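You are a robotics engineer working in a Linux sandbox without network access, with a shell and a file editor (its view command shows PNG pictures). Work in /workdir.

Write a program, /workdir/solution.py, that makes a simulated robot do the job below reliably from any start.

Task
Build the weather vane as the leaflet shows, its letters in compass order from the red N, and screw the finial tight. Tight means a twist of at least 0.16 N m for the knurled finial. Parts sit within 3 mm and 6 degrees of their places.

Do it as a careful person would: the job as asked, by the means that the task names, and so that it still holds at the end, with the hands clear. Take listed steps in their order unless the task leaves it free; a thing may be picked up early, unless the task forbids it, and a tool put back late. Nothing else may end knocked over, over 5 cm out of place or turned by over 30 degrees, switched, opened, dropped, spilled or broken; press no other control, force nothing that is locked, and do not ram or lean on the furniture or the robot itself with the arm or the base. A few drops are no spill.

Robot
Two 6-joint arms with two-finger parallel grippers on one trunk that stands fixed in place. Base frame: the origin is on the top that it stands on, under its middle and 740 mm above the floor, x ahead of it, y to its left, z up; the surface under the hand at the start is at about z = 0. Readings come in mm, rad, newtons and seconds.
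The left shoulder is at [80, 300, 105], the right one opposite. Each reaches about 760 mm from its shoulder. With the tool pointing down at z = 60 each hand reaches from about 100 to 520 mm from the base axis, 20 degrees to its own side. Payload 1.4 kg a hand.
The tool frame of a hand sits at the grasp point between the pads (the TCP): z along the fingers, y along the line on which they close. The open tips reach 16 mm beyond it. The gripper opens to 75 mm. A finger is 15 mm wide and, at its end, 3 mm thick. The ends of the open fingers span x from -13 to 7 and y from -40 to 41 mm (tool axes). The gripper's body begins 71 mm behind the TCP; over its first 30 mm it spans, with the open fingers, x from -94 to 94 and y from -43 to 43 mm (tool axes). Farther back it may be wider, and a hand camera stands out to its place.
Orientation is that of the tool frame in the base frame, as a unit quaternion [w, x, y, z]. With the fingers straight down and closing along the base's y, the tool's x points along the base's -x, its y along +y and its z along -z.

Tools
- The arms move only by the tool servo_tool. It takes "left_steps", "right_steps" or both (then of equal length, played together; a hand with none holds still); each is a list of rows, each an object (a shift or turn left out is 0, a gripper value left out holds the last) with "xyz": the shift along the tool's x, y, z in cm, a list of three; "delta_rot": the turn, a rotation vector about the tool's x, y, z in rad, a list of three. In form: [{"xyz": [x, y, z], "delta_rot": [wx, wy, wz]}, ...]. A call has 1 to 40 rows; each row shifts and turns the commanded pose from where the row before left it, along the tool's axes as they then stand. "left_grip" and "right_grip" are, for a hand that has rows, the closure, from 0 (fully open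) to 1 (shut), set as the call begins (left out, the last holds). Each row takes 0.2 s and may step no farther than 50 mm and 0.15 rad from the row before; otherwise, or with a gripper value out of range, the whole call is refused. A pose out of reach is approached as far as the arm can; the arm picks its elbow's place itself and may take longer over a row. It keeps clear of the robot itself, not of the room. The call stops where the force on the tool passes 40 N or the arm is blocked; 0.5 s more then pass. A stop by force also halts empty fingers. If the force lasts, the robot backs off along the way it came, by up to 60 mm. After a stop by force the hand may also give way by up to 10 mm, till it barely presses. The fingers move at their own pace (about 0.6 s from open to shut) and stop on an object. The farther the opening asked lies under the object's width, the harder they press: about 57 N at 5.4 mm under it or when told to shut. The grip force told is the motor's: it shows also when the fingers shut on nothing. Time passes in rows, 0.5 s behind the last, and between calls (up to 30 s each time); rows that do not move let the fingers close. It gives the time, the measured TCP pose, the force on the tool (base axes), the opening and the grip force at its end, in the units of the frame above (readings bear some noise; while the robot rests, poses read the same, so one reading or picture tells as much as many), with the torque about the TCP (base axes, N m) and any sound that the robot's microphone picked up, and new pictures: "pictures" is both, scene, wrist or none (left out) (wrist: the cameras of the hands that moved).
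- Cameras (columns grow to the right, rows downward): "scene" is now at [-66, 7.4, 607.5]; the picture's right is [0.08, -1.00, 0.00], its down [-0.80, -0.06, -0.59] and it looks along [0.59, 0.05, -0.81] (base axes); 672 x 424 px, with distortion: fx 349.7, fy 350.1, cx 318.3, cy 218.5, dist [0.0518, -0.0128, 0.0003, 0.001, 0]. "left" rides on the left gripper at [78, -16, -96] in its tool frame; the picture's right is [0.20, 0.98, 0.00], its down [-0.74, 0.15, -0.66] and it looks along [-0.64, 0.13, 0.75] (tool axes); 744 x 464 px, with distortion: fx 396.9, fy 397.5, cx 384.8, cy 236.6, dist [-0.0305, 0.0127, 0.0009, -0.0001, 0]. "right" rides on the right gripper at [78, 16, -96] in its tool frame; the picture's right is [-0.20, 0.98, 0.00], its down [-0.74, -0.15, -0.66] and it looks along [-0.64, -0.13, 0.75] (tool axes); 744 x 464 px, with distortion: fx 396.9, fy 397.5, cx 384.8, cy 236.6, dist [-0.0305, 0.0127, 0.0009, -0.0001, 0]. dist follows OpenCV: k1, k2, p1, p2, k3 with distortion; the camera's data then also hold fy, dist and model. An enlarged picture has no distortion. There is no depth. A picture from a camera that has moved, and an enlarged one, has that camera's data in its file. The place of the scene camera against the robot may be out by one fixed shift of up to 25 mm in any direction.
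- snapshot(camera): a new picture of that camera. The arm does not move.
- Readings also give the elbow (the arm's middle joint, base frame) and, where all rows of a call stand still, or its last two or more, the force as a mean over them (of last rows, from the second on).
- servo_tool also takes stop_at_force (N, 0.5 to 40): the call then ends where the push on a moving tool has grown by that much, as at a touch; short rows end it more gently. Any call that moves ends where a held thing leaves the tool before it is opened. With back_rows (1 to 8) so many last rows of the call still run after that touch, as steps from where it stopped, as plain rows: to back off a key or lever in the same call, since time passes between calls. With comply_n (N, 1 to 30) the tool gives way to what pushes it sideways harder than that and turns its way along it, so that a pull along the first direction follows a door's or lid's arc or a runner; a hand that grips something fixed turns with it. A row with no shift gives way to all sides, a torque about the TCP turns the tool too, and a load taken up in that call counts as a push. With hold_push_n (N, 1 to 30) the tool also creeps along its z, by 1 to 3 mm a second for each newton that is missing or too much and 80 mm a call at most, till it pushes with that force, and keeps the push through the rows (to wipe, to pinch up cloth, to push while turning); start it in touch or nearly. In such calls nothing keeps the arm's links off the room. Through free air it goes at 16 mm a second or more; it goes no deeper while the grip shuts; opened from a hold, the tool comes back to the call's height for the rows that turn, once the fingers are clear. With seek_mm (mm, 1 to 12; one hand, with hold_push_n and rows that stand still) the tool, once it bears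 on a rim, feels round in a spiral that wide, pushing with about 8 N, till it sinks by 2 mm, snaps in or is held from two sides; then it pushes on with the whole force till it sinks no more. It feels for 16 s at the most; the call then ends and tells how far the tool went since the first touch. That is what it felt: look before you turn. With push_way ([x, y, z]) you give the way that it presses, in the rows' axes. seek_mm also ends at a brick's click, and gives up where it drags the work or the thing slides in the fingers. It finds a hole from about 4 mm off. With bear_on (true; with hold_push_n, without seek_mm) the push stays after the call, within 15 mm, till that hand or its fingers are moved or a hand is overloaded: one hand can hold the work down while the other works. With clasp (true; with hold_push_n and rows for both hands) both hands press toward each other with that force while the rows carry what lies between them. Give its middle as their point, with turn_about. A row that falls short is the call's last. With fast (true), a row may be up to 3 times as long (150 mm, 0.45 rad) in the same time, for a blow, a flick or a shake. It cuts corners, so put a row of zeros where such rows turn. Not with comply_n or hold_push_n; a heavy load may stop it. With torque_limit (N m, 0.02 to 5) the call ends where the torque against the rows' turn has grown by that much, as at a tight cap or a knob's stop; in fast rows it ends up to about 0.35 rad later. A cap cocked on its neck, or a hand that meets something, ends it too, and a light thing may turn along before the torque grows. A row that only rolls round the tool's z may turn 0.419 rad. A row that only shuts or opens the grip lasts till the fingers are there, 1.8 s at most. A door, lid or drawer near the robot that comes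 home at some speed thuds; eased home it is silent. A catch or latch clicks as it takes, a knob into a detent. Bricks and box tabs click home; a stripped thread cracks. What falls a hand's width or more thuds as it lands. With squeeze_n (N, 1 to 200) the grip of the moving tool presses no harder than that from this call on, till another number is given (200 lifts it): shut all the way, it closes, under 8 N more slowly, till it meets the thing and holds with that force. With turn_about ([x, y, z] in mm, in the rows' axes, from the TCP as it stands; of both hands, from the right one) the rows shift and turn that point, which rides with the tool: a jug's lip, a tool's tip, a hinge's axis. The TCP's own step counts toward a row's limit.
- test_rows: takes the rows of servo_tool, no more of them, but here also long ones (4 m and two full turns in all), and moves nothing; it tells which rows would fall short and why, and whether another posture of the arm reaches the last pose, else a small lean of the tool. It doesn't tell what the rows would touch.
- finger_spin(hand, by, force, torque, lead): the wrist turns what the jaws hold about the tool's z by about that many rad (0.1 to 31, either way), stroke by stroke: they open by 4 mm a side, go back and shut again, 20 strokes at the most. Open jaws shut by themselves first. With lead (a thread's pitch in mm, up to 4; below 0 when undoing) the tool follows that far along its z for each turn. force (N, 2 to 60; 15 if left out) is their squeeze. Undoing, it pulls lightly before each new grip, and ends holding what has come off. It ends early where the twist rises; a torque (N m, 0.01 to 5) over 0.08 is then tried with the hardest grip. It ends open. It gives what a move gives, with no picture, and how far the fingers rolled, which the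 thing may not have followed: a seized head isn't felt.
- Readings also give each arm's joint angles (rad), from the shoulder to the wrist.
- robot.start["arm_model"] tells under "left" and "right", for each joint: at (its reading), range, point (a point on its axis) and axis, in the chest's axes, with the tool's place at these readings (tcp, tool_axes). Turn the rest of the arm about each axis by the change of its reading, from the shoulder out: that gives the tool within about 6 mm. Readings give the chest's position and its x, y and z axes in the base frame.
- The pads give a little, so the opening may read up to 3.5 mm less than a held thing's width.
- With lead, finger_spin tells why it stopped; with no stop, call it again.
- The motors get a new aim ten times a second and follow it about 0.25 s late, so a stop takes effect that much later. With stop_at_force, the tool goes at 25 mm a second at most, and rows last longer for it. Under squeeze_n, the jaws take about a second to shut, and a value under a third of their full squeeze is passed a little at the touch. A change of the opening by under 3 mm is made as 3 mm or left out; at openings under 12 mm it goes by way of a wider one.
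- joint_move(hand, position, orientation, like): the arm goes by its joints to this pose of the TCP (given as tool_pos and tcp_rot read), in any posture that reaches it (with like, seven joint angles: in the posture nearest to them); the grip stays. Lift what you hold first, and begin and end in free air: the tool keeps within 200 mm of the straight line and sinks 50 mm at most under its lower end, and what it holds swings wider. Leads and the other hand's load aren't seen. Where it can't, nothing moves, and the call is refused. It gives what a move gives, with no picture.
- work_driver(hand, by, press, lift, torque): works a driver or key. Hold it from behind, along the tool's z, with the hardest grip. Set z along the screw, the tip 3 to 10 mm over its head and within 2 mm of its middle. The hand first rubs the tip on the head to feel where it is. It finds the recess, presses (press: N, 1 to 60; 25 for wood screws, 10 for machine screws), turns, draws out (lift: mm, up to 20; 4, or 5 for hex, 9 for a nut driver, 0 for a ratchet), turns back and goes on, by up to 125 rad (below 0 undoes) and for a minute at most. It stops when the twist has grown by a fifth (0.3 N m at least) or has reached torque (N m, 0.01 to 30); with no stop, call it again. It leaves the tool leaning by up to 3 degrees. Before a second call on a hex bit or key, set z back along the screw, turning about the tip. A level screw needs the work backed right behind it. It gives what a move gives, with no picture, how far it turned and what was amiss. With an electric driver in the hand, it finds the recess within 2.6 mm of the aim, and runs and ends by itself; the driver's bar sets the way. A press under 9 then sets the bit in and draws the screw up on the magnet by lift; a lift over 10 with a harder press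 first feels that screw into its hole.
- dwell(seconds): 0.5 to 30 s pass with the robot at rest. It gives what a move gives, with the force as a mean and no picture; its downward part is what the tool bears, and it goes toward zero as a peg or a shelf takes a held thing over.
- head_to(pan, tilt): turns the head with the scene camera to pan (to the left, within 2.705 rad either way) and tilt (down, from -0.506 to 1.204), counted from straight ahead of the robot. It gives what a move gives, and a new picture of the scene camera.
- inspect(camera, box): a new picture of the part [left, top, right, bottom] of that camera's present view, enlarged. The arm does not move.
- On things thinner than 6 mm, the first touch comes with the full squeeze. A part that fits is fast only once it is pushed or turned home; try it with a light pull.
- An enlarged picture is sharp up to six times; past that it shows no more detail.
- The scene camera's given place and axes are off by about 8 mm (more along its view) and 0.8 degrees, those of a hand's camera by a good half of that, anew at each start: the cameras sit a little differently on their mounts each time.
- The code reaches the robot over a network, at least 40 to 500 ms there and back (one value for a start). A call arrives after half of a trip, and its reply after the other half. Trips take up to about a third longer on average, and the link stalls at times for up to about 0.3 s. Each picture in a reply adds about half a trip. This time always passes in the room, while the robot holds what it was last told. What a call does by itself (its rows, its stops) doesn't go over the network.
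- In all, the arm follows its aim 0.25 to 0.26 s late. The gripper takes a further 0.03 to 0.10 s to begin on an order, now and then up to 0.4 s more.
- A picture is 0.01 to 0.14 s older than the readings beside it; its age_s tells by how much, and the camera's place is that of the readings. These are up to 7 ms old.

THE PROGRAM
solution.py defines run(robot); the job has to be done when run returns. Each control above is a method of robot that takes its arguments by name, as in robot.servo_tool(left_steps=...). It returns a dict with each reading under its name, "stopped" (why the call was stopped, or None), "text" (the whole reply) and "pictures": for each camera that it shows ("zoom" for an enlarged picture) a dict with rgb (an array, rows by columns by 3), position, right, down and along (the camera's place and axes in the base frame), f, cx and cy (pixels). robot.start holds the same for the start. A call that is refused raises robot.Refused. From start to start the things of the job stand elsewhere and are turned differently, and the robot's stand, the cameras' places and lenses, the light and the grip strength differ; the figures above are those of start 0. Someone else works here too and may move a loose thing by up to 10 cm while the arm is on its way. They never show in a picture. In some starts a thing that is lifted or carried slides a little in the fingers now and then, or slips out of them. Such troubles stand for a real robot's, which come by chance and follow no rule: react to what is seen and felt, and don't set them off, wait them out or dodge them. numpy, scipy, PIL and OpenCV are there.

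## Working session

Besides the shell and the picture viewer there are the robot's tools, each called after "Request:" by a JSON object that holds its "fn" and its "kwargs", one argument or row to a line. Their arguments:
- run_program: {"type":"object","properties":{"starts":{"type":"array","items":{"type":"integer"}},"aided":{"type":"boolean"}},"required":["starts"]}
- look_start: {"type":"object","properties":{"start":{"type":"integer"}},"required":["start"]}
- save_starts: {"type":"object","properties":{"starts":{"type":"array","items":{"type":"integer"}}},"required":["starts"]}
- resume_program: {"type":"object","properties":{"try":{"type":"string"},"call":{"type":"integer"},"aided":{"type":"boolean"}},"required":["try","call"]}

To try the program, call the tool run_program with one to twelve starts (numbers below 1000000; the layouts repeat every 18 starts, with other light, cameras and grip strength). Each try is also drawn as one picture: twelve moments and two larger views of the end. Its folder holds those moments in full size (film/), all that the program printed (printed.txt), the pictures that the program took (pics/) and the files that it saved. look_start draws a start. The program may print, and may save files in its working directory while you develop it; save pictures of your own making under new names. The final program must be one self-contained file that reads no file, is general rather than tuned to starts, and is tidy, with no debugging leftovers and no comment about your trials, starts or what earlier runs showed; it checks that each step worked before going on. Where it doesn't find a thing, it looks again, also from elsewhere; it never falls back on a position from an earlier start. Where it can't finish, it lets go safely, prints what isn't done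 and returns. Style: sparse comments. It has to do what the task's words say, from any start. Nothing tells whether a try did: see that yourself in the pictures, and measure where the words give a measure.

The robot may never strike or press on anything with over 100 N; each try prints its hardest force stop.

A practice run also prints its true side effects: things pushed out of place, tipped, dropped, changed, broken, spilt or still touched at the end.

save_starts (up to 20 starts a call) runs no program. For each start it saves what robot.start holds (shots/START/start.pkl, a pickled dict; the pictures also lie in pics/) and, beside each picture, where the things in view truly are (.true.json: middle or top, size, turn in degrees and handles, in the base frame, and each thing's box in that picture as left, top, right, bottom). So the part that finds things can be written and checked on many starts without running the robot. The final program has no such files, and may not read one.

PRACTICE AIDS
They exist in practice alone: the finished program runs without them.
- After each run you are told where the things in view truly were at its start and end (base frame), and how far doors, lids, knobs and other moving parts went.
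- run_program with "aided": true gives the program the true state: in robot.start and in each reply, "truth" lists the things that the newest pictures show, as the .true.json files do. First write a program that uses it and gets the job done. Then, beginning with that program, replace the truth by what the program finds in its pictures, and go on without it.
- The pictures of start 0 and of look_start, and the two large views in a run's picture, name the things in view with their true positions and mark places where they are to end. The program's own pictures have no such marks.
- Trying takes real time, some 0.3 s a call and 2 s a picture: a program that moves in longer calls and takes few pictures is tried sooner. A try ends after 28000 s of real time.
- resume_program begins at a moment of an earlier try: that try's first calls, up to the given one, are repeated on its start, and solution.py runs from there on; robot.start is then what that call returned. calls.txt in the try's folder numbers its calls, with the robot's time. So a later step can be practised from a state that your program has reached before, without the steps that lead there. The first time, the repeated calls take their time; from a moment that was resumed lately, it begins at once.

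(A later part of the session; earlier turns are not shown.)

```bash
cd /workdir && cat src/k_work.py
```

```text
# ---------------------------------------------------------------- taking and fitting one part

IN_HAND, STANDING, LYING = (1.5, 0.6, 1.5, 2, 3, 2), (2, 2, 0.6, 0.5, 0.5, 4), (2.5, 2.5, 1.5, 4, 4, 4)
LIGHT_GRIP, FIRM_GRIP, TWISTS, PITCH = 15.0, 36.0, (0.25, 0.29, 0.32, 0.32), 1.25
SQUEEZE = 30.0


class Worker(Observer):
    def find_part(self, arm, part, context=None):
        """Measures a hand against a part that it is about to take; a context comes with a hand that has only just arrived."""
        bench, new = self.bench, context is not None
        hub = [t for t in part.chain() if t.kind in WAYS and t.parent]
        P = np.vstack([t.balls()[:, :3] for t in [part] + hub] + [apply(arm.frame.T, [(0, 0, 10)])])
        views = self.views_of([arm], P, 22 if new else 11)
        if hub and new:
            bench.find_turn(hub[0], views, 0.5)
        bodies, loose = bench.mounted(part, True) if part.parent else ([part], {part: STANDING if part.T[2, 2] > 0.9999 else LYING})
        tries = [(0 * EX, search, {**loose, arm.frame: NEW_POSE if search > 3 else NEAR_POSE}) for search in (3.0, 9.0, 20.0)[new:]]
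        fit = self.best_fit([arm], views, bodies, tries, 0.6, context or ())
        if fit.support(None if hub else part) < 0.42:
            fit.undo()
            part.checked = bool(hub)
            raise Trouble(f'the {part.kind.name} is not where it was')
        arm.learn()
        bench.reseat()

    def approach(self, plan, play=PLAY):
        """Brings the open fingers round a part."""
        arm, part, opening = plan.arm, plan.part, plan.width + 2 * play

        def tool(back):
            return backed(part.world() @ plan.symmetry @ plan.grasp, back)

        self.travel(arm, ik(arm.hand, tool(BACK)), opening)
        whole, seen = self.locate(arm)
        context = [(whole, t) for t in seen if t is not part and t.parent is None]
        for attempt in range(5):
            self.find_part(arm, part, None if attempt else context)
            miss = (inv(tool(14)) @ arm.frame.T)[:3, 3]
            if attempt and norm(miss[:2]) < 0.9 + 0.4 * attempt + (play - PLAY) / 3:
                break
            Q = ik(arm.hand, np.array([tool(14), tool(0)]))
            if self.bench.obstacles(arm, [part]).of_arm(arm.hand, Q, opening).min() < -2 or arm.margin(Q).min() < 0.02:
                raise Trouble(f'the {part.kind.name} lies otherwise than was thought')
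            arm.come(tool(14), tool(0)[:3, 2] * 16)
        note('pick miss', miss)  #dbg
        arm.follow(arm.line(tool(0)), 40)

    def pick(self, plan):
        arm, part = plan.arm, plan.part
        self.approach(plan)
        off = (inv(part.world() @ plan.symmetry @ plan.grasp) @ arm.frame.T)[:3, 3]
        arm.grip(0, SQUEEZE)
        note('width', arm.opening, off)  #dbg
        part.checked = False
        if not -3.7 < arm.opening - plan.width < 3:
            arm.grip(plan.width + 2 * PLAY)
            raise Trouble(f'the fingers missed the {part.kind.name}')
        arm.take(part, inv(plan.grasp @ pose(off * (1, 0, 1))), plan.width)
        arm.follow(arm.line(shifted(arm.frame.T, LIFT * EZ)), 45)
        self.find_in_hand([arm])

    def best_fit(self, arms, views, bodies, tries, enough, context=()):
        """Fits bodies till each view agrees well enough; a try is a swing of the first in the fingers, a search and what may move."""
        part, start, found = bodies[0], bodies[0].T, []
        for swing, search, loose in tries:
            part.T = turning(rot(swing * DEG), vec(-2, 0, 10)) @ start
            fit = self.measure(arms, views, bodies, loose, search, context)
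            least = min([o.support() for o in fit.outlines if o.body in bodies and o.weight.sum() > max(20, 0.15 * fit.seen(o.body))], default=0)
            found.append((fit.support() + fit.support(part) + least, fit, {frame: frame.T for frame in fit.before}))
            fit.before[part] = start
            fit.undo()
            if least > enough:
                break
        _, fit, poses = max(found, key=lambda f: f[0])
        for frame, T in poses.items():
            frame.T = T
        return fit

    def find_in_hand(self, arms):
        """Measures how a part sits in the fingers, also if it has slid or swung in them."""
        arm, part = arms[0], arms[0].held
        views = self.views_of(arms, part.balls()[:, :3], 22)
        swings = [EY * a for a in (0, 12, -12, 25, -25, 40, -40, 60, -60)]
        swings += [part.T[:3, 0] * a for a in (15, -15, 35, -35, 60, -60) if arm.width < 7]
        fit = self.best_fit(arms, views, [part], [(swing, 10.0, {part: (3, 1, 3, 4, 6, 4)}) for swing in swings], 0.58)
        if fit.support(part) < 0.42:
            fit.undo()
            raise Trouble(f'the {part.kind.name} is not seen in the fingers')
        for arm in arms:
            arm.learn()

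    def watch_post(self, plan, arm):
        """A posture in which the idle arm is out of the way and its camera sees the place where a part engages."""
        worker, site, mouth = plan.arm, plan.site, plan.site.mouth()
        pick, hover = plan.part.world() @ plan.symmetry @ plan.grasp, site.goal(site.entry) @ plan.grasp
        poses = [pick, shifted(pick, 90 * EZ), shifted(hover, 40 * EZ), site.goal(plan.height) @ plan.grasp]
        poses += [turning(rz(-a), mouth) @ hover for a in np.linspace(0, plan.turn or FIRST_STROKE, 5) if site.way == 'screw']
        work = ik(worker.hand, np.array(poses))
        work = np.vstack([work, np.linspace(work[1], work[2], 6)])
        Q, eyes, cost = self.posts(arm, mouth, (190, 230, 280, 340, 400, 470), (-4, 8, 20, 32, 45))
        centres, radii = arm_balls(arm.hand, Q)
        room = ball_gaps(centres, radii, worker.balls(work)).min(1)
        lines = np.vstack([beads(P, self.rig.scene.world()[:3, 3], 22) for P in (mouth, pick[:3, 3])])
        cost += np.where(room > 30, 30 * np.exp(-abs(room) / 25), np.inf) + 3 * (ball_gaps(centres, radii, lines).min(1) < 0)
        cost += 2 * (unit(mouth - eyes) @ unit(mouth - (hover @ worker.mount.T)[:3, 3])) ** 2
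        cost[0] -= 1.0
        blockers = [(BODIES[worker.hand], hover)] + [(f, hover @ pose(s * plan.width / 2 * EY)) for s, f in FINGERS.items()]
        blockers += [(t.solid, t.world()) for t in self.bench.things if t.parent and t is not plan.part and site.way == 'peg' and t is not site.host]
        live = np.argsort(cost)[:min(60, np.isfinite(cost).sum())]
        cost[live] += 8 * self.hidden_share(eyes[live], mouth + np.vstack([ring(6, z, 4) for z in (-6, 1, 8, 16)]), blockers)
        note('post', arm.hand, len(live), cost[live].min() if len(live) else '')  #dbg
        return Q[live[cost[live].argmin()]] if len(live) else None

    def post_watcher(self, plan):
        """Sends the idle arm to watch, if it can; gives the arms whose cameras see the site."""
        arm = self.arms[OTHER[plan.arm.hand]]
        q = None if arm.held else self.watch_post(plan, arm)
        if q is None:
            self.park(arm)
            return [plan.arm]
        if norm(q - arm.q) > 1e-6:
            self.travel(arm, q)
            self.locate(arm)
            views = self.views_of([arm], plan.site.mouth() + np.vstack([ring(25, z, 4) for z in (-80, 20)]), 15)
            bodies, loose = self.site_bodies(plan.site, views)
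            fit = self.measure([arm], views, bodies, {**loose, arm.frame: NEW_POSE}, 16.0)
            if fit.support(view=views[1]) < 0.6:
                fit.undo()
            arm.learn()
        return [plan.arm, arm]

    def site_bodies(self, site, views=None):
        """The things that mark a site, and how far a fit may move them; with views, a hub's turn is looked for anew."""
        if views and site.way == 'peg':
            self.bench.find_turn(site.host, views, 0.5)
        bodies, loose = self.bench.mounted(site.host)
        return bodies + [t for t in self.bench.on(self.bench.foot)[-2:] if t.kind in ROUND and t.kind is not FINIAL], loose

    def gauge(self, plan, arms, search=3.0, new=False):
        """Measures a held part against its site: how far its leading end is from the seat, and how it is turned."""
        part, site = plan.part, plan.site
        tip = vec(0, 0, -PEG * (site.way == 'peg'))
        views = self.views_of(arms, apply(part.world(), tip) + np.vstack([ring(20, z, 4) for z in (-30, 45)]), 8 + search)
        bodies, loose = self.site_bodies(site, new and views)
        loose[part] = IN_HAND
        wide = {**loose, self.bench.foot: SHIFTING, **{arm.frame: NEW_POSE for arm in arms}}
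        tries = [(0 * EX, search, {**loose, arms[0].frame: NEW_POSE if new else NEAR_POSE}), (0 * EX, 8.0, wide), (0 * EX, 16.0, wide)]
        tries += [(5 * axis, 10.0, wide) for axis in (EY, -EY, EX, -EX, EZ, -EZ) if new]
        fit = self.best_fit(arms, views, [part] + bodies, tries, 0.68)
        if fit.support(part) < 0.42 or fit.support(site.host) < 0.35:
            fit.undo()
            self.find_in_hand(arms)
            fit = self.measure(arms, views, [part] + bodies, wide, 12.0)
            if fit.support(site.host) < 0.3:
                fit.undo()
                raise Trouble(f'the {site.host.kind.name} is not where it was')
        for arm in arms:
            arm.learn()
        off = inv(site.goal()) @ part.world()
        note('off', apply(off, tip) - tip - site.entry * EZ, rotvec(off[:3, :3]) / DEG, np.sqrt(np.diag(fit.doubt(part, tip, site.host))))  #dbg
        return apply(off, tip) - tip, rotvec(off[:3, :3])

    def engage(self, plan, arms):
        """Lines a held part up over its site and lowers it till it is seen to have entered."""
        arm, part, site = plan.arm, plan.part, plan.site

        def tool(height):
            T = site.goal(height) @ inv(part.T)
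            if reach_cost(arm, [T[None]], 0.01)[0] == np.inf:
                raise Trouble(f'the {part.kind.name} sits badly in the fingers')
            return T

        self.travel(arm, ik(arm.hand, tool(site.entry + HOVER)))
        self.locate(arm)
        for attempt in range(4):
            arm.come(tool(site.entry + 13), -12 * EZ)
            self.gauge(plan, arms, 9.0, True)
            for k in range(7):
                arm.come(tool(site.entry + 4.5), -15 * EZ)
                at, turn = self.gauge(plan, arms)
                slack = 1 + 0.12 * k
                if norm(at[:2]) < 0.8 * slack and norm(turn[:2]) < 1.2 * DEG * slack and (site.way != 'peg' or abs(turn[2]) < 2.5 * DEG * slack):
                    break
            depth = 4.5 if site.way == 'screw' else 7.0
            arm.go_on(shifted(arm.frame.T, (site.entry - depth - at[2]) * EZ))
            at, turn = self.gauge(plan, arms, 6.0)
            if at[2] < site.entry - (0.6 if site.way == 'screw' else 3.0) and norm(at[:2]) < 2.0:
                return at[2]
        raise Trouble(f'the {part.kind.name} does not go in')

    def let_go(self, arm, host, T):
        part, width = arm.held, arm.width
        part.T, part.parent, arm.held = T, host, None
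        arm.grip(width + 2 * PLAY)
        self.back_off(arm)

    def back_off(self, arm):
        """Draws a hand out along its fingers, or upward where that is freer."""
        T, obstacles = arm.frame.T, self.bench.obstacles(arm)
        lines = [arm.line(shifted(backed(T, back), up * EZ)) for back, up in ((BACK, 0), (BACK, 12), (BACK / 2, 0), (BACK / 2, 25), (0, 30))]
        worth = [obstacles.of_arm(arm.hand, Q, arm.opening).clip(None, 6).mean() - 0.5 * k - 50 * (arm.margin(Q).min() < 0)
                 for k, Q in enumerate(lines)]
        arm.follow(lines[int(np.argmax(worth))], 70)

    def place(self, plan, arms):
        arm, part, site = plan.arm, plan.part, plan.site
        height = self.engage(plan, arms)
        seat = site.seat
        if site.way == 'screw':
            self.twist(arm, FIRST_STROKE, 1.5)
            seat = pose(height * EZ) @ seat
        else:
            while height > plan.height + 1:
                goal = max(plan.height - 1.2, height - 50)
                if site.way == 'slide':
                    site.seat = pose(site.seat[:3, 3], rz(heading(part.world()[:3, 0]) - heading(site.host.world()[:3, 0])))
                arm.follow(arm.line(site.goal(goal) @ inv(part.T)), 40)
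                height = min(self.gauge(plan, arms, 5.0)[0][2], goal + 1.2)
            seat = site.seat @ SAG if site.way == 'peg' else site.seat
        self.let_go(arm, site.host, seat)
        part.checked = False
        self.check_seat(part, arms)

    def check_seat(self, part, arms):
        """Measures a part that was let go of on the vane; one that isn't there is forgotten."""
        views, seat = self.views_of(arms, part.balls()[:, :3], 20), part.T
        if part.kind in (HUB3, HUB4, FISH):
            self.bench.find_turn(part, views, PI if part.kind is FISH else part.kind.period / 2)
        elif part.parent.kind in WAYS:
            self.bench.find_turn(part.parent, views, 0.7)
        bodies, loose = self.bench.mounted(part)
        loose[part] = (0.4, 0.4, 6, 2, 2, 4)
        fit = self.measure(arms, views, bodies, loose, 7.0)
        part.proud = part.T[2, 3] - seat[2, 3]
        note('seated', part.kind.name, fit.support(part), (inv(seat) @ part.T)[:3, 3], rotvec((inv(seat) @ part.T)[:3, :3]) / DEG)  #dbg
        if fit.support(part) < 0.4:
            raise Trouble(f'the {part.kind.name} is not seen on the vane')
        part.checked = True
        self.bench.reseat()

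    def lay(self, plan):
        """Puts a held part down on the table, as it is thought to sit in the fingers if it can't be seen there."""
        arm, part, site = plan.arm, plan.part, plan.site
        self.travel(arm, ik(arm.hand, site.goal(site.entry + HOVER) @ inv(part.T)))
        self.locate(arm)
        planned = part.T
        try:
            self.find_in_hand([arm])
        except Trouble:
            if arm.opening < arm.width - 4.2:
                raise
        T = site.goal(0.3) @ inv(part.T)
        if apart(planned, part.T)[1] > 0.15 and self.bench.obstacles(arm).of_arm(arm.hand, ik(arm.hand, T[None]), arm.opening)[0] < 0 or reach_cost(arm, [T[None]], 0.01)[0] == np.inf:
            T = site.goal(0.3) @ inv(planned)
            T = shifted(T, (0.3 - apply(T @ part.T, part.solid.points)[:, 2].min()).clip(0) * EZ)
        arm.come(T, -25 * EZ)
        self.let_go(arm, None, site.seat)
        views = self.views_of([arm], part.balls()[:, :3], 20)
        part.disturbed = True
        part.checked = self.measure([arm], views, [part], {part: STANDING if part.T[2, 2] > 0.9999 else LYING}, 9.0).support(part) > 0.55
        arm.learn()

    def twist(self, arm, turn, sink=0.0, speed=90.0):
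        """Swings a hand clockwise about the mast."""
        axis, T = self.bench.foot.T[:3, 3], arm.frame.T
        steps = np.linspace(0, 1, int(abs(turn) / 0.05) + 2)[1:]
        arm.follow(ik(arm.hand, np.array([shifted(turning(rz(-turn * t), axis) @ T, -sink * t * EZ) for t in steps])), speed)

    def sweep(self, hub, plan):
        """Turns a hub on the mast by leading it between open fingers."""
        arm, idle = plan.arm, self.arms[OTHER[plan.arm.hand]]
        if self.bench.obstacles(idle, extra=self.bench.swept([CUP, *LETTERS])).of_arm(idle.hand, idle.q[None], idle.opening)[0] < 15:
            self.park(idle)
        self.approach(plan, LEAD_PLAY)
        slack = math.copysign(LEAD_PLAY / norm((arm.frame.T - hub.world())[:2, 3]), plan.turn)
        start, hub.T = hub.T, hub.T @ pose(R=rz(plan.turn))
        self.twist(arm, -plan.turn - slack / 2, speed=55.0)
        self.back_off(arm)
        views = self.views_of([arm], np.vstack([t.balls()[:, :3] for t in [hub] + self.bench.on(hub)]), 25)
        self.bench.find_turn(hub, views, 0.8)
        bodies, loose = self.bench.mounted(hub, True)
        self.measure([arm], views, bodies, {**loose, arm.frame: NEW_POSE}, 7.0)
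        self.bench.reseat()
        note('swept', plan.turn / DEG, rotvec((inv(start) @ hub.T)[:3, :3]) / DEG)  #dbg

    def gauge_finial(self, finial, arms):
        """Measures how far the finial stands above its seat."""
        bench = self.bench
        sleeve, fish = bench.on(bench.foot)[-3:-1]
        boss = Thing(BOSS, fish.T)
        boss.parent = bench.foot
        views = self.views_of(arms, apply(finial.world(), np.vstack([ring(18, z, 4) for z in (-55, 42)])), 8)
        fit = self.measure(arms, views, [finial, boss, sleeve, bench.foot], {bench.foot: (1, 1) + PLANTED[2:], finial: (0.2, 0.2, 2, 0.5, 0.5, 0.1)}, 5.0)
        if fit.support(finial) < 0.42 or finial.T[2, 3] < SEATS[-1] - 1.5:
            fit.undo()
            finial.checked = False
            raise Trouble('the finial is not seen on the mast')
        for arm in arms:
            arm.learn()
        finial.T = pose(finial.T[2, 3] * EZ, rz(heading(finial.T[:3, 0])))
        note('finial', finial.T[2, 3] - SEATS[-1], bench.foot.T[:3, 3], np.sqrt(np.diag(fit.doubt(finial, 0 * EZ, sleeve))))  #dbg
        return finial.T[2, 3] - SEATS[-1]

    def screw(self, finial):
        """Turns the finial down stroke by stroke, till firm strokes at its seat stop on the twist or take it no farther."""
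        plan = plan_strokes(self.bench, finial)
        if plan.cost == np.inf:
            raise Trouble('no hand can turn the finial')
        note('STROKES', plan.arm.hand, plan.cost, plan.turn / DEG, plan.start / DEG)  #dbg
        arm, turn, sink = plan.arm, plan.turn, PITCH * plan.turn / (2 * PI)
        finial.T = pose(finial.T[2, 3] * EZ, rz(plan.start))
        plan.site, arm.width = Site(self.bench.foot, pose(SEATS[-1] * EZ, rz(plan.start)), 6.0, 'screw'), plan.width

        def arc(end, down=0.0):
            start = -heading((inv(finial.world()) @ arm.frame.T @ inv(plan.grasp))[:3, 0] @ rz(-turn / 2)) + turn / 2
            t = np.linspace(0, 1, int(abs(end - start) / 0.05) + 2)
            return ik(arm.hand, finial.world() @ pose(-down * t[:, None] * EZ, rz(-start - (end - start) * t)) @ plan.grasp)

        arms = self.post_watcher(plan)
        self.approach(plan)
        for k in (1, 2, 3):
            arm.follow(arc(turn * k / 3), 90, learn=0.5)
            height = self.gauge_finial(finial, arms)
        low, idle, checks, before = height, 0, 0, np.inf
        while idle < 12 and checks < len(TWISTS):
            arm.follow(arc(0), 210)
            height = self.gauge_finial(finial, arms)
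            low, idle = (height, 0) if height < low - 0.4 else (low, idle)
            if height < 0.6 or idle > 3 and height < 2:
                swing = min(turn, 0.6) if checks else turn
                stopped = self.stroke(arm, arc, swing, 0.5, FIRM_GRIP, TWISTS[checks])
                checks, before, idle = checks + (stopped or height > before - sink / 4), height, idle + 1
                continue
            for _ in range(int(np.clip(height / sink, 1, 4))):
                idle += 1
                if self.stroke(arm, arc, turn, sink + (1.5 if idle > 5 and height > 6 else 0.5), LIGHT_GRIP, TWISTS[1]):
                    break
                finial.T = shifted(finial.T, -sink * EZ)
        self.back_off(arm)
        if checks < len(TWISTS):
            raise Trouble(f'the finial stays {height:.1f} mm above its seat')

    def stroke(self, arm, arc, turn, down, squeeze, twist):
        """Grips the finial, swings it round and lets go; tells whether the twist stopped the swing."""
        if apart(arm.frame.T, fk(arm.hand, arc(0)[-1]))[1] > 0.2:
            arm.follow(arc(0), 210)
        arm.grip(0, squeeze)
        note('gripped', arm.opening, self.rig.reply[arm.hand + '_wrist_torque'], self.rig.reply[arm.hand + '_ft_force'])  #dbg
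        if abs(arm.opening - arm.width + 1) > 3:
            arm.grip(arm.width + 2 * PLAY)
            raise Trouble('the fingers missed the finial')
        try:
            arm.follow(arc(turn, down), 160 if squeeze == LIGHT_GRIP else 100, torque_limit=twist)
        except Stopped as stop:
            return 'torque' in str(stop)
        note('stroke', squeeze, self.rig.reply[arm.hand + '_wrist_torque'], self.rig.reply[arm.hand + '_ft_force'], (arm.order - arm.read) * 1000, self.rig.reply.get('sound'))  #dbg
        arm.grip(arm.width + 2 * PLAY)
        return False
```

```bash
cd /workdir && cat src/l_build.py src/j_look.py
```

```text
# ---------------------------------------------------------------- the job

EASY, FAIR, PATIENCE = 7.0, 15.0, 5


class Builder(Worker):
    def __init__(self, rig, bench):
        super().__init__(rig, bench)
        self.tight, self.round = False, 0

    def due(self):
        """The host of the next parts by the leaflet, and their kinds."""
        bench = self.bench
        stack = bench.on(bench.foot)
        for hub in stack:
            riders = [t.kind for t in bench.on(hub)]
            if len(riders) < WAYS.get(hub.kind, 0):
                return hub, [CUP] if hub.kind is HUB3 else [kind for kind in LETTERS if kind not in riders]
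        return bench.foot, list(STACK[len(stack):len(stack) + 1])

    def sites(self, kind, host, any_turn=False):
        if host is self.bench.foot:
            seat = SEATS[len(self.bench.on(host))]
            return [Site(host, S @ pose(seat * EZ), MAST_TOP - seat, 'screw' if kind is FINIAL else 'slide') for S in turns(24)]
        angles = np.arange(24) * PI / 12 if any_turn else np.arange(WAYS[host.kind]) * host.kind.period
        for rider in [] if any_turn else self.bench.on(host):
            at = heading(rider.T[:3, 3])
            if kind is CUP:
                angles = angles[abs(wrap(angles - at)) > 0.5]
            else:
                angles = angles[abs(wrap(angles - at + (LETTERS.index(kind) - LETTERS.index(rider.kind)) * PI / 2)) < 0.5]
        return [Site(host, pose(R=rz(a)) @ SOCKET, PEG, 'peg') for a in angles]

    def onward_cost(self, part, host):
        """What it would cost to fit a part from where it lies, with its hub turned to suit."""
        free = [] if host is self.bench.foot else self.bench.on(host) + [host]
        return plan_transfer(self.bench, part, pick_options(self.bench, part), self.sites(part.kind, host, True), free).cost

    def choose(self, parts, host):
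        """The best next move: straight to the vane, after a turn of the hub, by way of the table, or clearing a neighbour."""
        bench = self.bench
        options = {part: pick_options(bench, part) for part in parts}
        best = cheaper(plan_transfer(bench, part, options[part], self.sites(part.kind, host)) for part in parts)
        if best.cost > EASY and host is not bench.foot:
            for part in parts:
                plan = plan_with_turn(bench, part, options[part], self.sites(part.kind, host))
                best = cheaper([best, plan] if abs(plan.turn) > 0.1 else [best])
        for part in parts:
            if best.cost > FAIR:
                plan = plan_put_down(bench, part, options[part], lambda: self.onward_cost(part, host) + 3, self.round)
                best = cheaper([best, plan])
        for part in parts:
            near = [t for t in bench.on(None) if t.kind.rests and t.kind.leans and t not in parts and norm(t.middle() - part.middle()) < t.solid.radius + 110]
            for other in near if best.cost > FAIR else []:
                cost = plan_transfer(bench, part, pick_options(bench, part, [other]), self.sites(part.kind, host, True), [other]).cost
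                if cost + 5 < best.cost:
                    best = cheaper([best, plan_put_down(bench, other, pick_options(bench, other), lambda: cost + 3, self.round)])
        return best

    def choose_sweep(self, hub, turn):
        """Leads a hub through as much of a turn as a hand does well at once."""
        plans = [plan_sweep(self.bench, hub, turn / parts) for parts in (1, 1.5, 2, 3, 4.5) if parts == 1 or abs(turn / parts) > 0.3]
        return min(plans, key=lambda plan: plan.cost + 5 * abs(turn / (plan.turn or 1e-6)))

    def begin(self):
        """Calibrates the hands' cameras, parks the arms and surveys the table."""
        for hand, arm in self.arms.items():
            arm.follow([vec(arm.q[0], -0.35, 1.7, 1.25, 0, 0)], 200)
            arm.sync()
            arm.follow([vec(-0.3 * SIDE[hand], -0.2, 1.9, 1.3, 0, 0)], 200, learn=0.7)
            self.calibrate_camera(arm)
            arm.follow([vec(SIDE[hand], -0.3, 1.5, 1.3, 0, 0), PARK[hand]], 220, learn=0.7)
        self.rig.turn_head(0.0, 0.9)
        self.bench.survey()
        for arm in self.arms.values():
            self.calibrate_arm(arm)

    def deliver(self, arm, host, kinds, wish=None):
        """Takes a held part to the vane if it is due and can get there, and else to the table."""
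        bench, part = self.bench, arm.held
        options = [(arm, inv(part.T)[None], vec(arm.width), vec(0), np.eye(4)[None])]
        if wish and wish.site.way == 'lay':
            plan = plan_transfer(bench, part, options, [wish.site])
        else:
            plan = plan_transfer(bench, part, options, self.sites(part.kind, host)) if part.kind in kinds else Plan()
        if plan.cost > (wish.cost if wish else 0) + FAIR:
            plan = cheaper([plan, plan_put_down(bench, part, options, lambda: 8 + min(40, self.onward_cost(part, host) * (part.kind in kinds)), self.round)])
        if plan.cost == np.inf:
            raise Trouble(f'there is no place for the {part.kind.name}')
        note('DELIVER', plan.site.way, plan.cost, plan.height)  #dbg
        if plan.site.way == 'lay':
            self.lay(plan)
        else:
            self.place(plan, self.post_watcher(plan))

    def advance(self):
        """Makes the next move; gives False when there is none left."""
        bench = self.bench
        host, kinds = self.due()
        for arm in self.arms.values():
            if arm.held:
                self.deliver(arm, host, kinds if arm.fumbles < 2 else [])
                return True
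        if not kinds:
            return self.finish()
        self.look_around(kinds)
        parts = [t for t in bench.on(None) if t.kind in kinds]
        if not parts:
            raise Trouble(f'the {kinds[0].name} is not found')
        for part in parts:
            if not part.checked:
                self.examine(part)
                return True
        plan = self.choose(parts, host)
        if plan.cost == np.inf:
            parts[0].checked = False
            raise Trouble(f'no hand gets at the {parts[0].kind.name}')
        note('PLAN', plan.part.kind.name, plan.arm.hand, plan.site.way, plan.cost, plan.width, plan.height, plan.turn / DEG)  #dbg
        if plan.turn:
            sweep = self.choose_sweep(host, plan.turn)
            if sweep.cost == np.inf:
                raise Trouble(f'no hand can turn the {host.kind.name}')
            self.sweep(host, sweep)
        elif not plan.part.checked:
            self.examine(plan.part)
        else:
            if plan.site.way != 'lay':
                self.post_watcher(plan)
            self.pick(plan)
            self.deliver(plan.arm, host, kinds, plan)
        return True

    def finish(self):
        """Screws the finial tight and looks the vane over; gives True if something is left to do."""
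        bench = self.bench
        if not self.tight:
            self.screw(bench.on(bench.foot)[-1])
            self.tight = True
        for arm in self.arms.values():
            self.park(arm)
        for hub in bench.on(bench.foot):
            for rider in bench.on(hub):
                rider.checked = False
        bench.review()
        return bool(self.due()[1])

    def get_clear(self, arm):
        """Lets go of nothing but air, and draws a hand back from whatever it is near."""
        if arm.held and arm.opening < arm.width - 4.2:
            self.bench.things.remove(arm.held)
            arm.held = None
        if not arm.held and arm.opening < arm.width + PLAY:
            arm.grip(arm.width + 2 * PLAY)
        if self.bench.obstacles(arm).of_arm(arm.hand, arm.q[None], arm.opening, arm.load())[0] < 12:
            if arm.held:
                over_mast = norm((arm.held.world() - self.bench.foot.T)[:2, 3]) < 8
                arm.follow(arm.line(shifted(arm.frame.T, max(25, (MAST_TOP + 15 - arm.held.world()[2, 3]) * over_mast) * EZ)), 50)
            else:
                self.back_off(arm)

    def recover(self):
        """Gets the hands clear and looks at everything anew."""
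        for step in (self.get_clear, self.park):
            for arm in self.arms.values():
                step(arm)
        self.bench.review()

    def build(self):
        """Works till the vane is complete or nothing gets better; gives what is left undone."""
        troubles, most, failed = 0, 0, None
        for self.round in range(self.round, 150):
            try:
                if self.bench.sight is None:
                    self.begin()
                elif failed:
                    self.recover()
                failed = None
                checkpoint(self)  #dbg
                if not self.advance():
                    return None
            except Exception as trouble:
                note('TROUBLE', trouble if isinstance(trouble, Trouble) else traceback.format_exc())  #dbg
                failed, troubles = str(trouble), troubles + 1
                arm, q = self.rig.aim
                arm.mishaps.append(fk(arm.hand, q))
                for arm in self.arms.values():
                    arm.fumbles += 1
            count = sum(self.bench.foot in t.chain() for t in self.bench.things)
            most, troubles = max(most, count), troubles * (count <= most)
            if troubles > PATIENCE:
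                break
        return failed or 'the moves ran out'

    def give_up(self):
        """Lays down what is held and parks the arms."""
        for arm in self.arms.values():
            for step in (self.get_clear, lambda arm: arm.held and self.deliver(arm, self.bench.foot, []), self.park):
                try:
                    step(arm)
                except Exception as trouble:
                    print(f'The {arm.hand} hand is not clear: {trouble}')


def run(robot):
    robot = Counted(robot)  #dbg
    rig = Rig(robot)
    builder = Builder(rig, Bench(rig))
    why = builder.build()
    if why:
        builder.give_up()
        bench = builder.bench
        fitted = [t.kind for t in bench.things if t is not bench.foot and bench.foot in t.chain()]
        undone = Counter([*STACK, *LETTERS, CUP, CUP, CUP]) - Counter(fitted)
        print(f'Stopped: {why}.')
        print('Not fitted:', ', '.join(kind.name for kind in undone.elements()) or 'nothing', '- the finial is', 'tight.' if builder.tight else 'not tight.')
    else:
        print('The weather vane is built and its finial is tight.')
    note('END', why, rig.reply['time_s'])  #dbg


# ---------------------------------------------------------------- moving about and looking

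NEW_POSE, NEAR_POSE, AT_REST = (6, 6, 6, 3, 3, 3), (2, 2, 2, 0.8, 0.8, 0.8), (1.4, 1.4, 1.4, 0.5, 0.5, 0.5)


def camera_turns(view, things, span):
    """Some turns of a camera, the likeliest first, that bring the outlines of things onto edges."""
    outlines = [Outline(view, t, things, int(t.solid.radius), False) for t in things]
    if sum(len(o.P) for o in outlines) < 20:
        return []
    u, normal, weight = (np.concatenate([getattr(o, name) for o in outlines]) for name in ('u', 'normal', 'weight'))
    rays = np.c_[u - view.centre, np.full(len(u), view.f)]
    sectors = np.round(heading(normal) / (PI / 8)).astype(int) % 8
    maps = view.edge_maps(4)
    swings = np.linspace(-span, span, 2 * int(span / 0.01) + 1)
    turns = np.stack(grid(swings, swings, swings[::2]), 1)
    scores = []
    for R in np.array_split(Rot.from_rotvec(turns).as_matrix(), len(swings)):
        x, y = np.clip((view.pixels(rays @ R) + 0.5) / 4, 0, view.size // 4 - 1).astype(int).T
        scores.append(weight @ maps[sectors[:, None], y, x])
    scores, found = np.concatenate(scores) * (1 - 0.1 * (turns ** 2).sum(1) / span ** 2), []
    for _ in range(6):
        found.append(turns[scores.argmax()])
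        scores[np.linalg.norm(turns - found[-1], axis=1) < 2 * DEG] = 0
    return found


class Observer:
    def __init__(self, rig, bench):
        self.rig, self.bench, self.arms = rig, bench, rig.arms

    def travel(self, arm, goal, opening=None, clear=True):
        """Takes an arm to a posture; the other arm is parked first if it is in the way."""
        bench, width, load = self.bench, opening or arm.opening, arm.load()
        self.rig.aim = arm, goal
        shared, alone = (bench.obstacles(arm, alone=a).of_arm(arm.hand, goal[None], width, load)[0] for a in (False, True))
        if alone < -2 or arm.margin(goal) < 0.01:
            raise Trouble(f'the {arm.hand} arm has no room where it has to go')
        path = find_path(arm.hand, arm.q, goal, bench.obstacles(arm), width, load) if shared >= min(alone, 15) else None
        if path is None and clear:
            self.park(self.arms[OTHER[arm.hand]], False)
            return self.travel(arm, goal, opening, False)
        if path is None:
            raise Trouble(f'the {arm.hand} arm finds no free way')
        arm.follow(path[1:], 170, learn=0.5, **arm.jaws(opening))

    def park(self, arm, clear=True):
        if norm(arm.q - PARK[arm.hand]) > 0.15:
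            self.travel(arm, PARK[arm.hand], clear=clear)

    def calibrate_camera(self, arm):
        """Finds where a hand's camera sits against its fingers."""
        pairs = []
        for opening in (25, OPEN):
            arm.grip(opening)
            tips = [(x, y * (opening / 2 + 8), z) for x in (-25, 7) for y in (-1, 1) for z in (-20, 16)]
            view = self.rig.look(arm.hand, apply(arm.frame.T, tips), 10)
            view.blockers = []
            pairs += [(view, Frame(finger.T, arm.frame, solid=finger.solid)) for finger in arm.fingers]
        fit = Fit([], [], search=10, pairs=pairs, loose={arm.mount: (4, 4, 4, 0.4, 0.4, 0.4)})
        note('mount', arm.hand, fit.support(), arm.mount.T[:3, 3])  #dbg

    def calibrate_arm(self, arm):
        """Learns an arm's reading error from postures high over the large things."""
        large = [t for t in self.bench.things if t.kind.colour in ('green', 'wood')]
        for thing in sorted(large, key=lambda t: -SIDE[arm.hand] * t.T[1, 3]):
            Q, _, cost = self.posts(arm, thing.T[:3, 3], (380, 440, 500), (36, 46, 56))
            if np.isfinite(cost.min()):
                self.travel(arm, Q[cost.argmin()])
                view, seen = self.locate(arm)
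                if seen and thing.kind is CUP_RACK:
                    self.check_rack(arm, view, thing, seen)
        self.park(arm)

    def check_rack(self, arm, view, rack, seen):
        """Finds which way round the cup rack stands."""
        start, found = rack.T, []
        for turn in (0, PI):
            rack.T = start @ pose(R=rz(turn))
            fit = Fit([view, self.bench.sight.view], list({rack, *seen}), 0, WIDE_REACHES, 300, others=self.bench.things, loose={rack: FLAT, arm.frame: NEW_POSE})
            found.append((fit.support(rack), rack.T, arm.frame.T))
            fit.undo()
        note('rack', [f[0] for f in found])  #dbg
        _, rack.T, arm.frame.T = max(found, key=lambda f: f[0])
        arm.learn()

    def locate(self, arm):
        """Finds a hand's true pose from the known things that its camera sees; gives the view and those things."""
        view = self.rig.enlarge(arm.hand, vec(0, 0), self.rig.size(arm.hand))
        dump(self, [arm], [view], [], {}, 0, ())  #dbg
        return view, self.locate_in(arm, view)

    def locate_in(self, arm, view):
        eye, start = view.frame.world(), arm.frame.T
        near = [t for t in self.bench.things if t.kind is not LEAFLET and all(t is not a.held for a in self.arms.values())
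                and view.inside(view.project(t.balls()[:, :3])).mean() > 0.05 and norm(t.middle() - eye[:3, 3]) < 700]
        best = 0, start, []
        for turn in camera_turns(view, near, (5 if arm.fixes else 10) * DEG):
            arm.frame.T = turning(rot(eye[:3, :3] @ turn), eye[:3, 3]) @ start
            arm.frame.expect(start, NEW_POSE if arm.fixes else 2 * vec(*NEW_POSE))
            fit = Fit([view], near, search=18, reaches=(9, 7, 5, 3.5, 2.5, 1.8), most=110, others=[arm.held] * bool(arm.held))
            sure = [t for t in near if fit.support(t) > 0.5]
            if sum(map(fit.seen, sure)) > 150 and (len(sure) > 1 or apart(start, arm.frame.T)[0] < 9):
                best = max(best, (fit.support(), arm.frame.T, sure), key=lambda b: b[0])
            if best[0] > 0.65:
                break
        note('locate', arm.hand, best[0], len(near), len(best[2]), vec(*apart(start, best[1])) / (1, DEG))  #dbg
        arm.frame.T = best[1] if best[0] > 0.5 else start
        show('locate', [view], near)  #dbg
        if best[0] > 0.5:
            arm.learn()
        arm.update()
        return best[2] if best[0] > 0.5 else []

    def views_of(self, arms, P, spare):
        return [self.rig.look(camera, P, spare) for camera in ['scene'] + [arm.hand for arm in arms]]

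    def measure(self, arms, views, bodies, loose, search=3.0, context=()):
        """Fits bodies and hands to views from the scene camera and the cameras of some arms, the working one first."""
        dump(self, arms, views, bodies, loose, search, context)  #dbg
        pairs = list(context) + [(view, body) for view in views for body in bodies]
        pairs += [(view, finger) for view in views for finger in arms[0].fingers if view.frame is not arms[0].mount]
        others = [t for t in self.bench.things if t not in bodies and norm(t.middle() - bodies[0].middle()) < t.solid.radius + 130]
        loose = {**{arm.frame: AT_REST for arm in arms}, arms[0].frame: NEAR_POSE, **loose}
        fit = Fit([], bodies, search, (3.5, 2.5, 1.6, 1.0, 0.7) if search > 4 else (2.0, 1.3, 0.9, 0.7), 240, pairs, others, loose)
        note('measure', [(b.kind.name[:6], [f'{fit.support(b, v):.2f}/{fit.seen(b, v):.0f}' for v in views]) for b in bodies],  #dbg
             [np.r_[f.T[:3, 3] - T[:3, 3], apart(f.T, T)[1] / DEG] for f, T in fit.before.items()])  #dbg
        show('measure', views, bodies + arms[0].fingers)  #dbg
        return fit

    def posts(self, arm, target, distances, rises):
        """Postures, the present one first, from which a hand's camera would face a point; the camera's poses; their costs."""
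        distance, azimuth, rise = grid(distances, np.arange(-2.2, 2.21, 0.2) + heading(target - BASE[arm.hand]), vec(*rises) * DEG)
        R = tool_rot(azimuth, 62 * DEG - rise)
        sight = (rz(azimuth) @ ry(rise))[..., 0]
        Q = ik(arm.hand, pose(target - sight * distance[:, None] - R @ arm.mount.T[:3, 3], R))
        Q = np.vstack([arm.q, Q[arm.margin(Q) > 0.17]])
        eyes = fk(arm.hand, Q) @ arm.mount.T
        ray = target - eyes[:, :3, 3]
        fit = (unit(ray) * (fk(arm.hand, Q)[:, :3, :3] @ ry(-28 * DEG) @ EZ)).sum(1) > 0.992
        obstacles = self.bench.obstacles(arm, alone=True, extra=self.bench.swept([CUP, FISH, *LETTERS]))
        fit[fit] = obstacles.of_arm(arm.hand, Q[fit], OPEN) > 24
        cost = np.linalg.norm(ray, axis=1) / 250 + 2 * (unit(ray) @ unit(target - self.rig.scene.world()[:3, 3])) ** 2
        return Q, eyes[:, :3, 3], np.where(fit, cost + arm.shyness(fk(arm.hand, Q)), np.inf)

    def hidden_share(self, eyes, P, blockers):
        """For each eye, the share of some points that is hidden by solids at their poses."""
        shares = np.zeros(len(eyes))
        for k, eye in enumerate(eyes):
            shares[k] = np.any([solid.hides(apply(inv(T), eye), apply(inv(T), P), grow=1) for solid, T in blockers] + [0 * P[:, 0]], 0).mean()
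        return shares

    def look_out(self, P, distances, part=None):
        """Takes a free hand to where its camera sees some points well; gives the arm and its view of the table."""
        options, target = [], P.mean(0)
        blockers = [(t.solid, t.world()) for t in self.bench.things if t is not part and norm(t.middle() - target) < t.solid.radius + 120]
        for arm in [a for a in self.arms.values() if a.held is None]:
            Q, eyes, cost = self.posts(arm, target, distances, (30, 42, 54, 66))
            live = np.argsort(cost)[:min(50, np.isfinite(cost).sum())]
            cost[live] += 5 * self.hidden_share(eyes[live], P, blockers)
            if part and part.kind is FISH:
                cost[live] += 4 - 4 * abs(unit(eyes[live] - target) @ part.T[:3, 1])
            options += [(cost[k], arm, Q[k]) for k in live]
        if not options:
            return None, None
        _, arm, q = min(options, key=lambda o: o[0])
        self.travel(arm, q, OPEN)
        return arm, Sight(self.locate(arm)[0], self.bench.wall)

    def examine(self, part):
        """Looks at a loose part from close by and takes the pose that fits this and the scene camera's picture best."""
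        bench, kind = self.bench, part.kind
        part.checked = True
        arm, close = self.look_out(apply(part.T, core_of(kind)[::3]), (180, 220, 270, 330), part)
        if arm is None:
            return
        others = [t for t in bench.things if t is not part and norm(t.middle() - part.middle()) < t.solid.radius + 160]
        sights, starts = [close, bench.sight][:2 - part.disturbed], [part.T]
        frees = [sight.free(kind.colour, others, BASES) for sight in sights]
        for sight, free in zip(sights, frees):
            around = free & sight.mask(np.r_[part.middle(), kind.solid.radius / 2 + 20][None])
            for seed in sight.seeds(around, 8.0, 1):
                starts += [t.T for leaning in (False, True) for _, t in sight.best(kind, seed, free, others, leaning)[:3]]
        found = []
        for T in starts:
            thing = Thing(kind, T)
            fit = Fit([s.view for s in sights], [thing], 14, WIDE_REACHES[1:], 200, others=others, loose={thing: (10, 10, 8, 10, 10, 10), arm.frame: AT_REST})
            ratings = []
            for sight, free, outline in zip(sights, frees, fit.outlines):
                thing.quality = sight.quality(outline, others)
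                ratings.append(sight.rate(thing, free, others))
            found.append((np.average(ratings, weights=(2, 1)[:len(sights)]), thing.T, arm.frame.T))
            fit.undo()
        part.quality, T, arm.frame.T = max(found, key=lambda f: f[0])
        note('examine', kind.name, [f[0] for f in found], vec(*apart(part.T, T)) / (1, DEG), T[:3, 3], T[2, :3])  #dbg
        part.T = T
        show('examine', [s.view for s in sights], [part])  #dbg
        if part.quality < 0.4:
            bench.things.remove(part)
            raise Trouble(f'the {kind.name} is not where it was seen')
        arm.learn()
        if kind is FISH:
            self.right_way_up(arm, part)

    def right_way_up(self, arm, fish):
        """The fish's eye is above its middle line."""
        view = self.rig.look(arm.hand, apply(fish.T, [(x, 0, z) for x in (-70, -20) for z in (-5, 31)]), 6)
        flipped = fish.T @ pose((0, 0, 26), rx(PI))
        patch = np.stack(grid(np.arange(-8, 8.1, 0.5), [0], np.arange(-5, 5.1, 0.5)), 1) + (-36, 0, 13)
        u = view.project(apply(fish.T, patch)).astype(np.float32)
        light = cv2.remap(view.smooth[..., 0], u[:, :1], u[:, 1:], cv2.INTER_LINEAR)[:, 0]
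        dark = light < 0.6 * np.median(light)
        note('eye', dark.sum(), patch[dark].mean(0) if dark.any() else '')  #dbg
        show('eye', [view], [fish])  #dbg
        if dark.sum() > 6 and patch[dark, 2].mean() < 12:
            fish.T = flipped

    def look_around(self, kinds):
        """Searches the table with the hands' cameras till a thing of one of these kinds is known."""
        bench = self.bench
        behind = bench.sight.view.on_level(bench.sight.view.project(apply(bench.foot.T, (0, 0, 100))), 0)
        for spot in [behind, bench.foot.T[:3, 3]] + [vec(x, y, 0) for x in (480, 230) for y in (0, 260, -260, 450, -450)]:
            if any(t.kind in kinds for t in bench.on(None)):
                return
            arm, sight = self.look_out(spot + ring(50, 5, 8), (280, 340, 400))
            if arm:
                known = list(bench.things)
                bench.hunt(sight, BASES)
                for thing in bench.things:
                    thing.disturbed |= thing not in known
                show('around', [sight.view], bench.things)  #dbg
```

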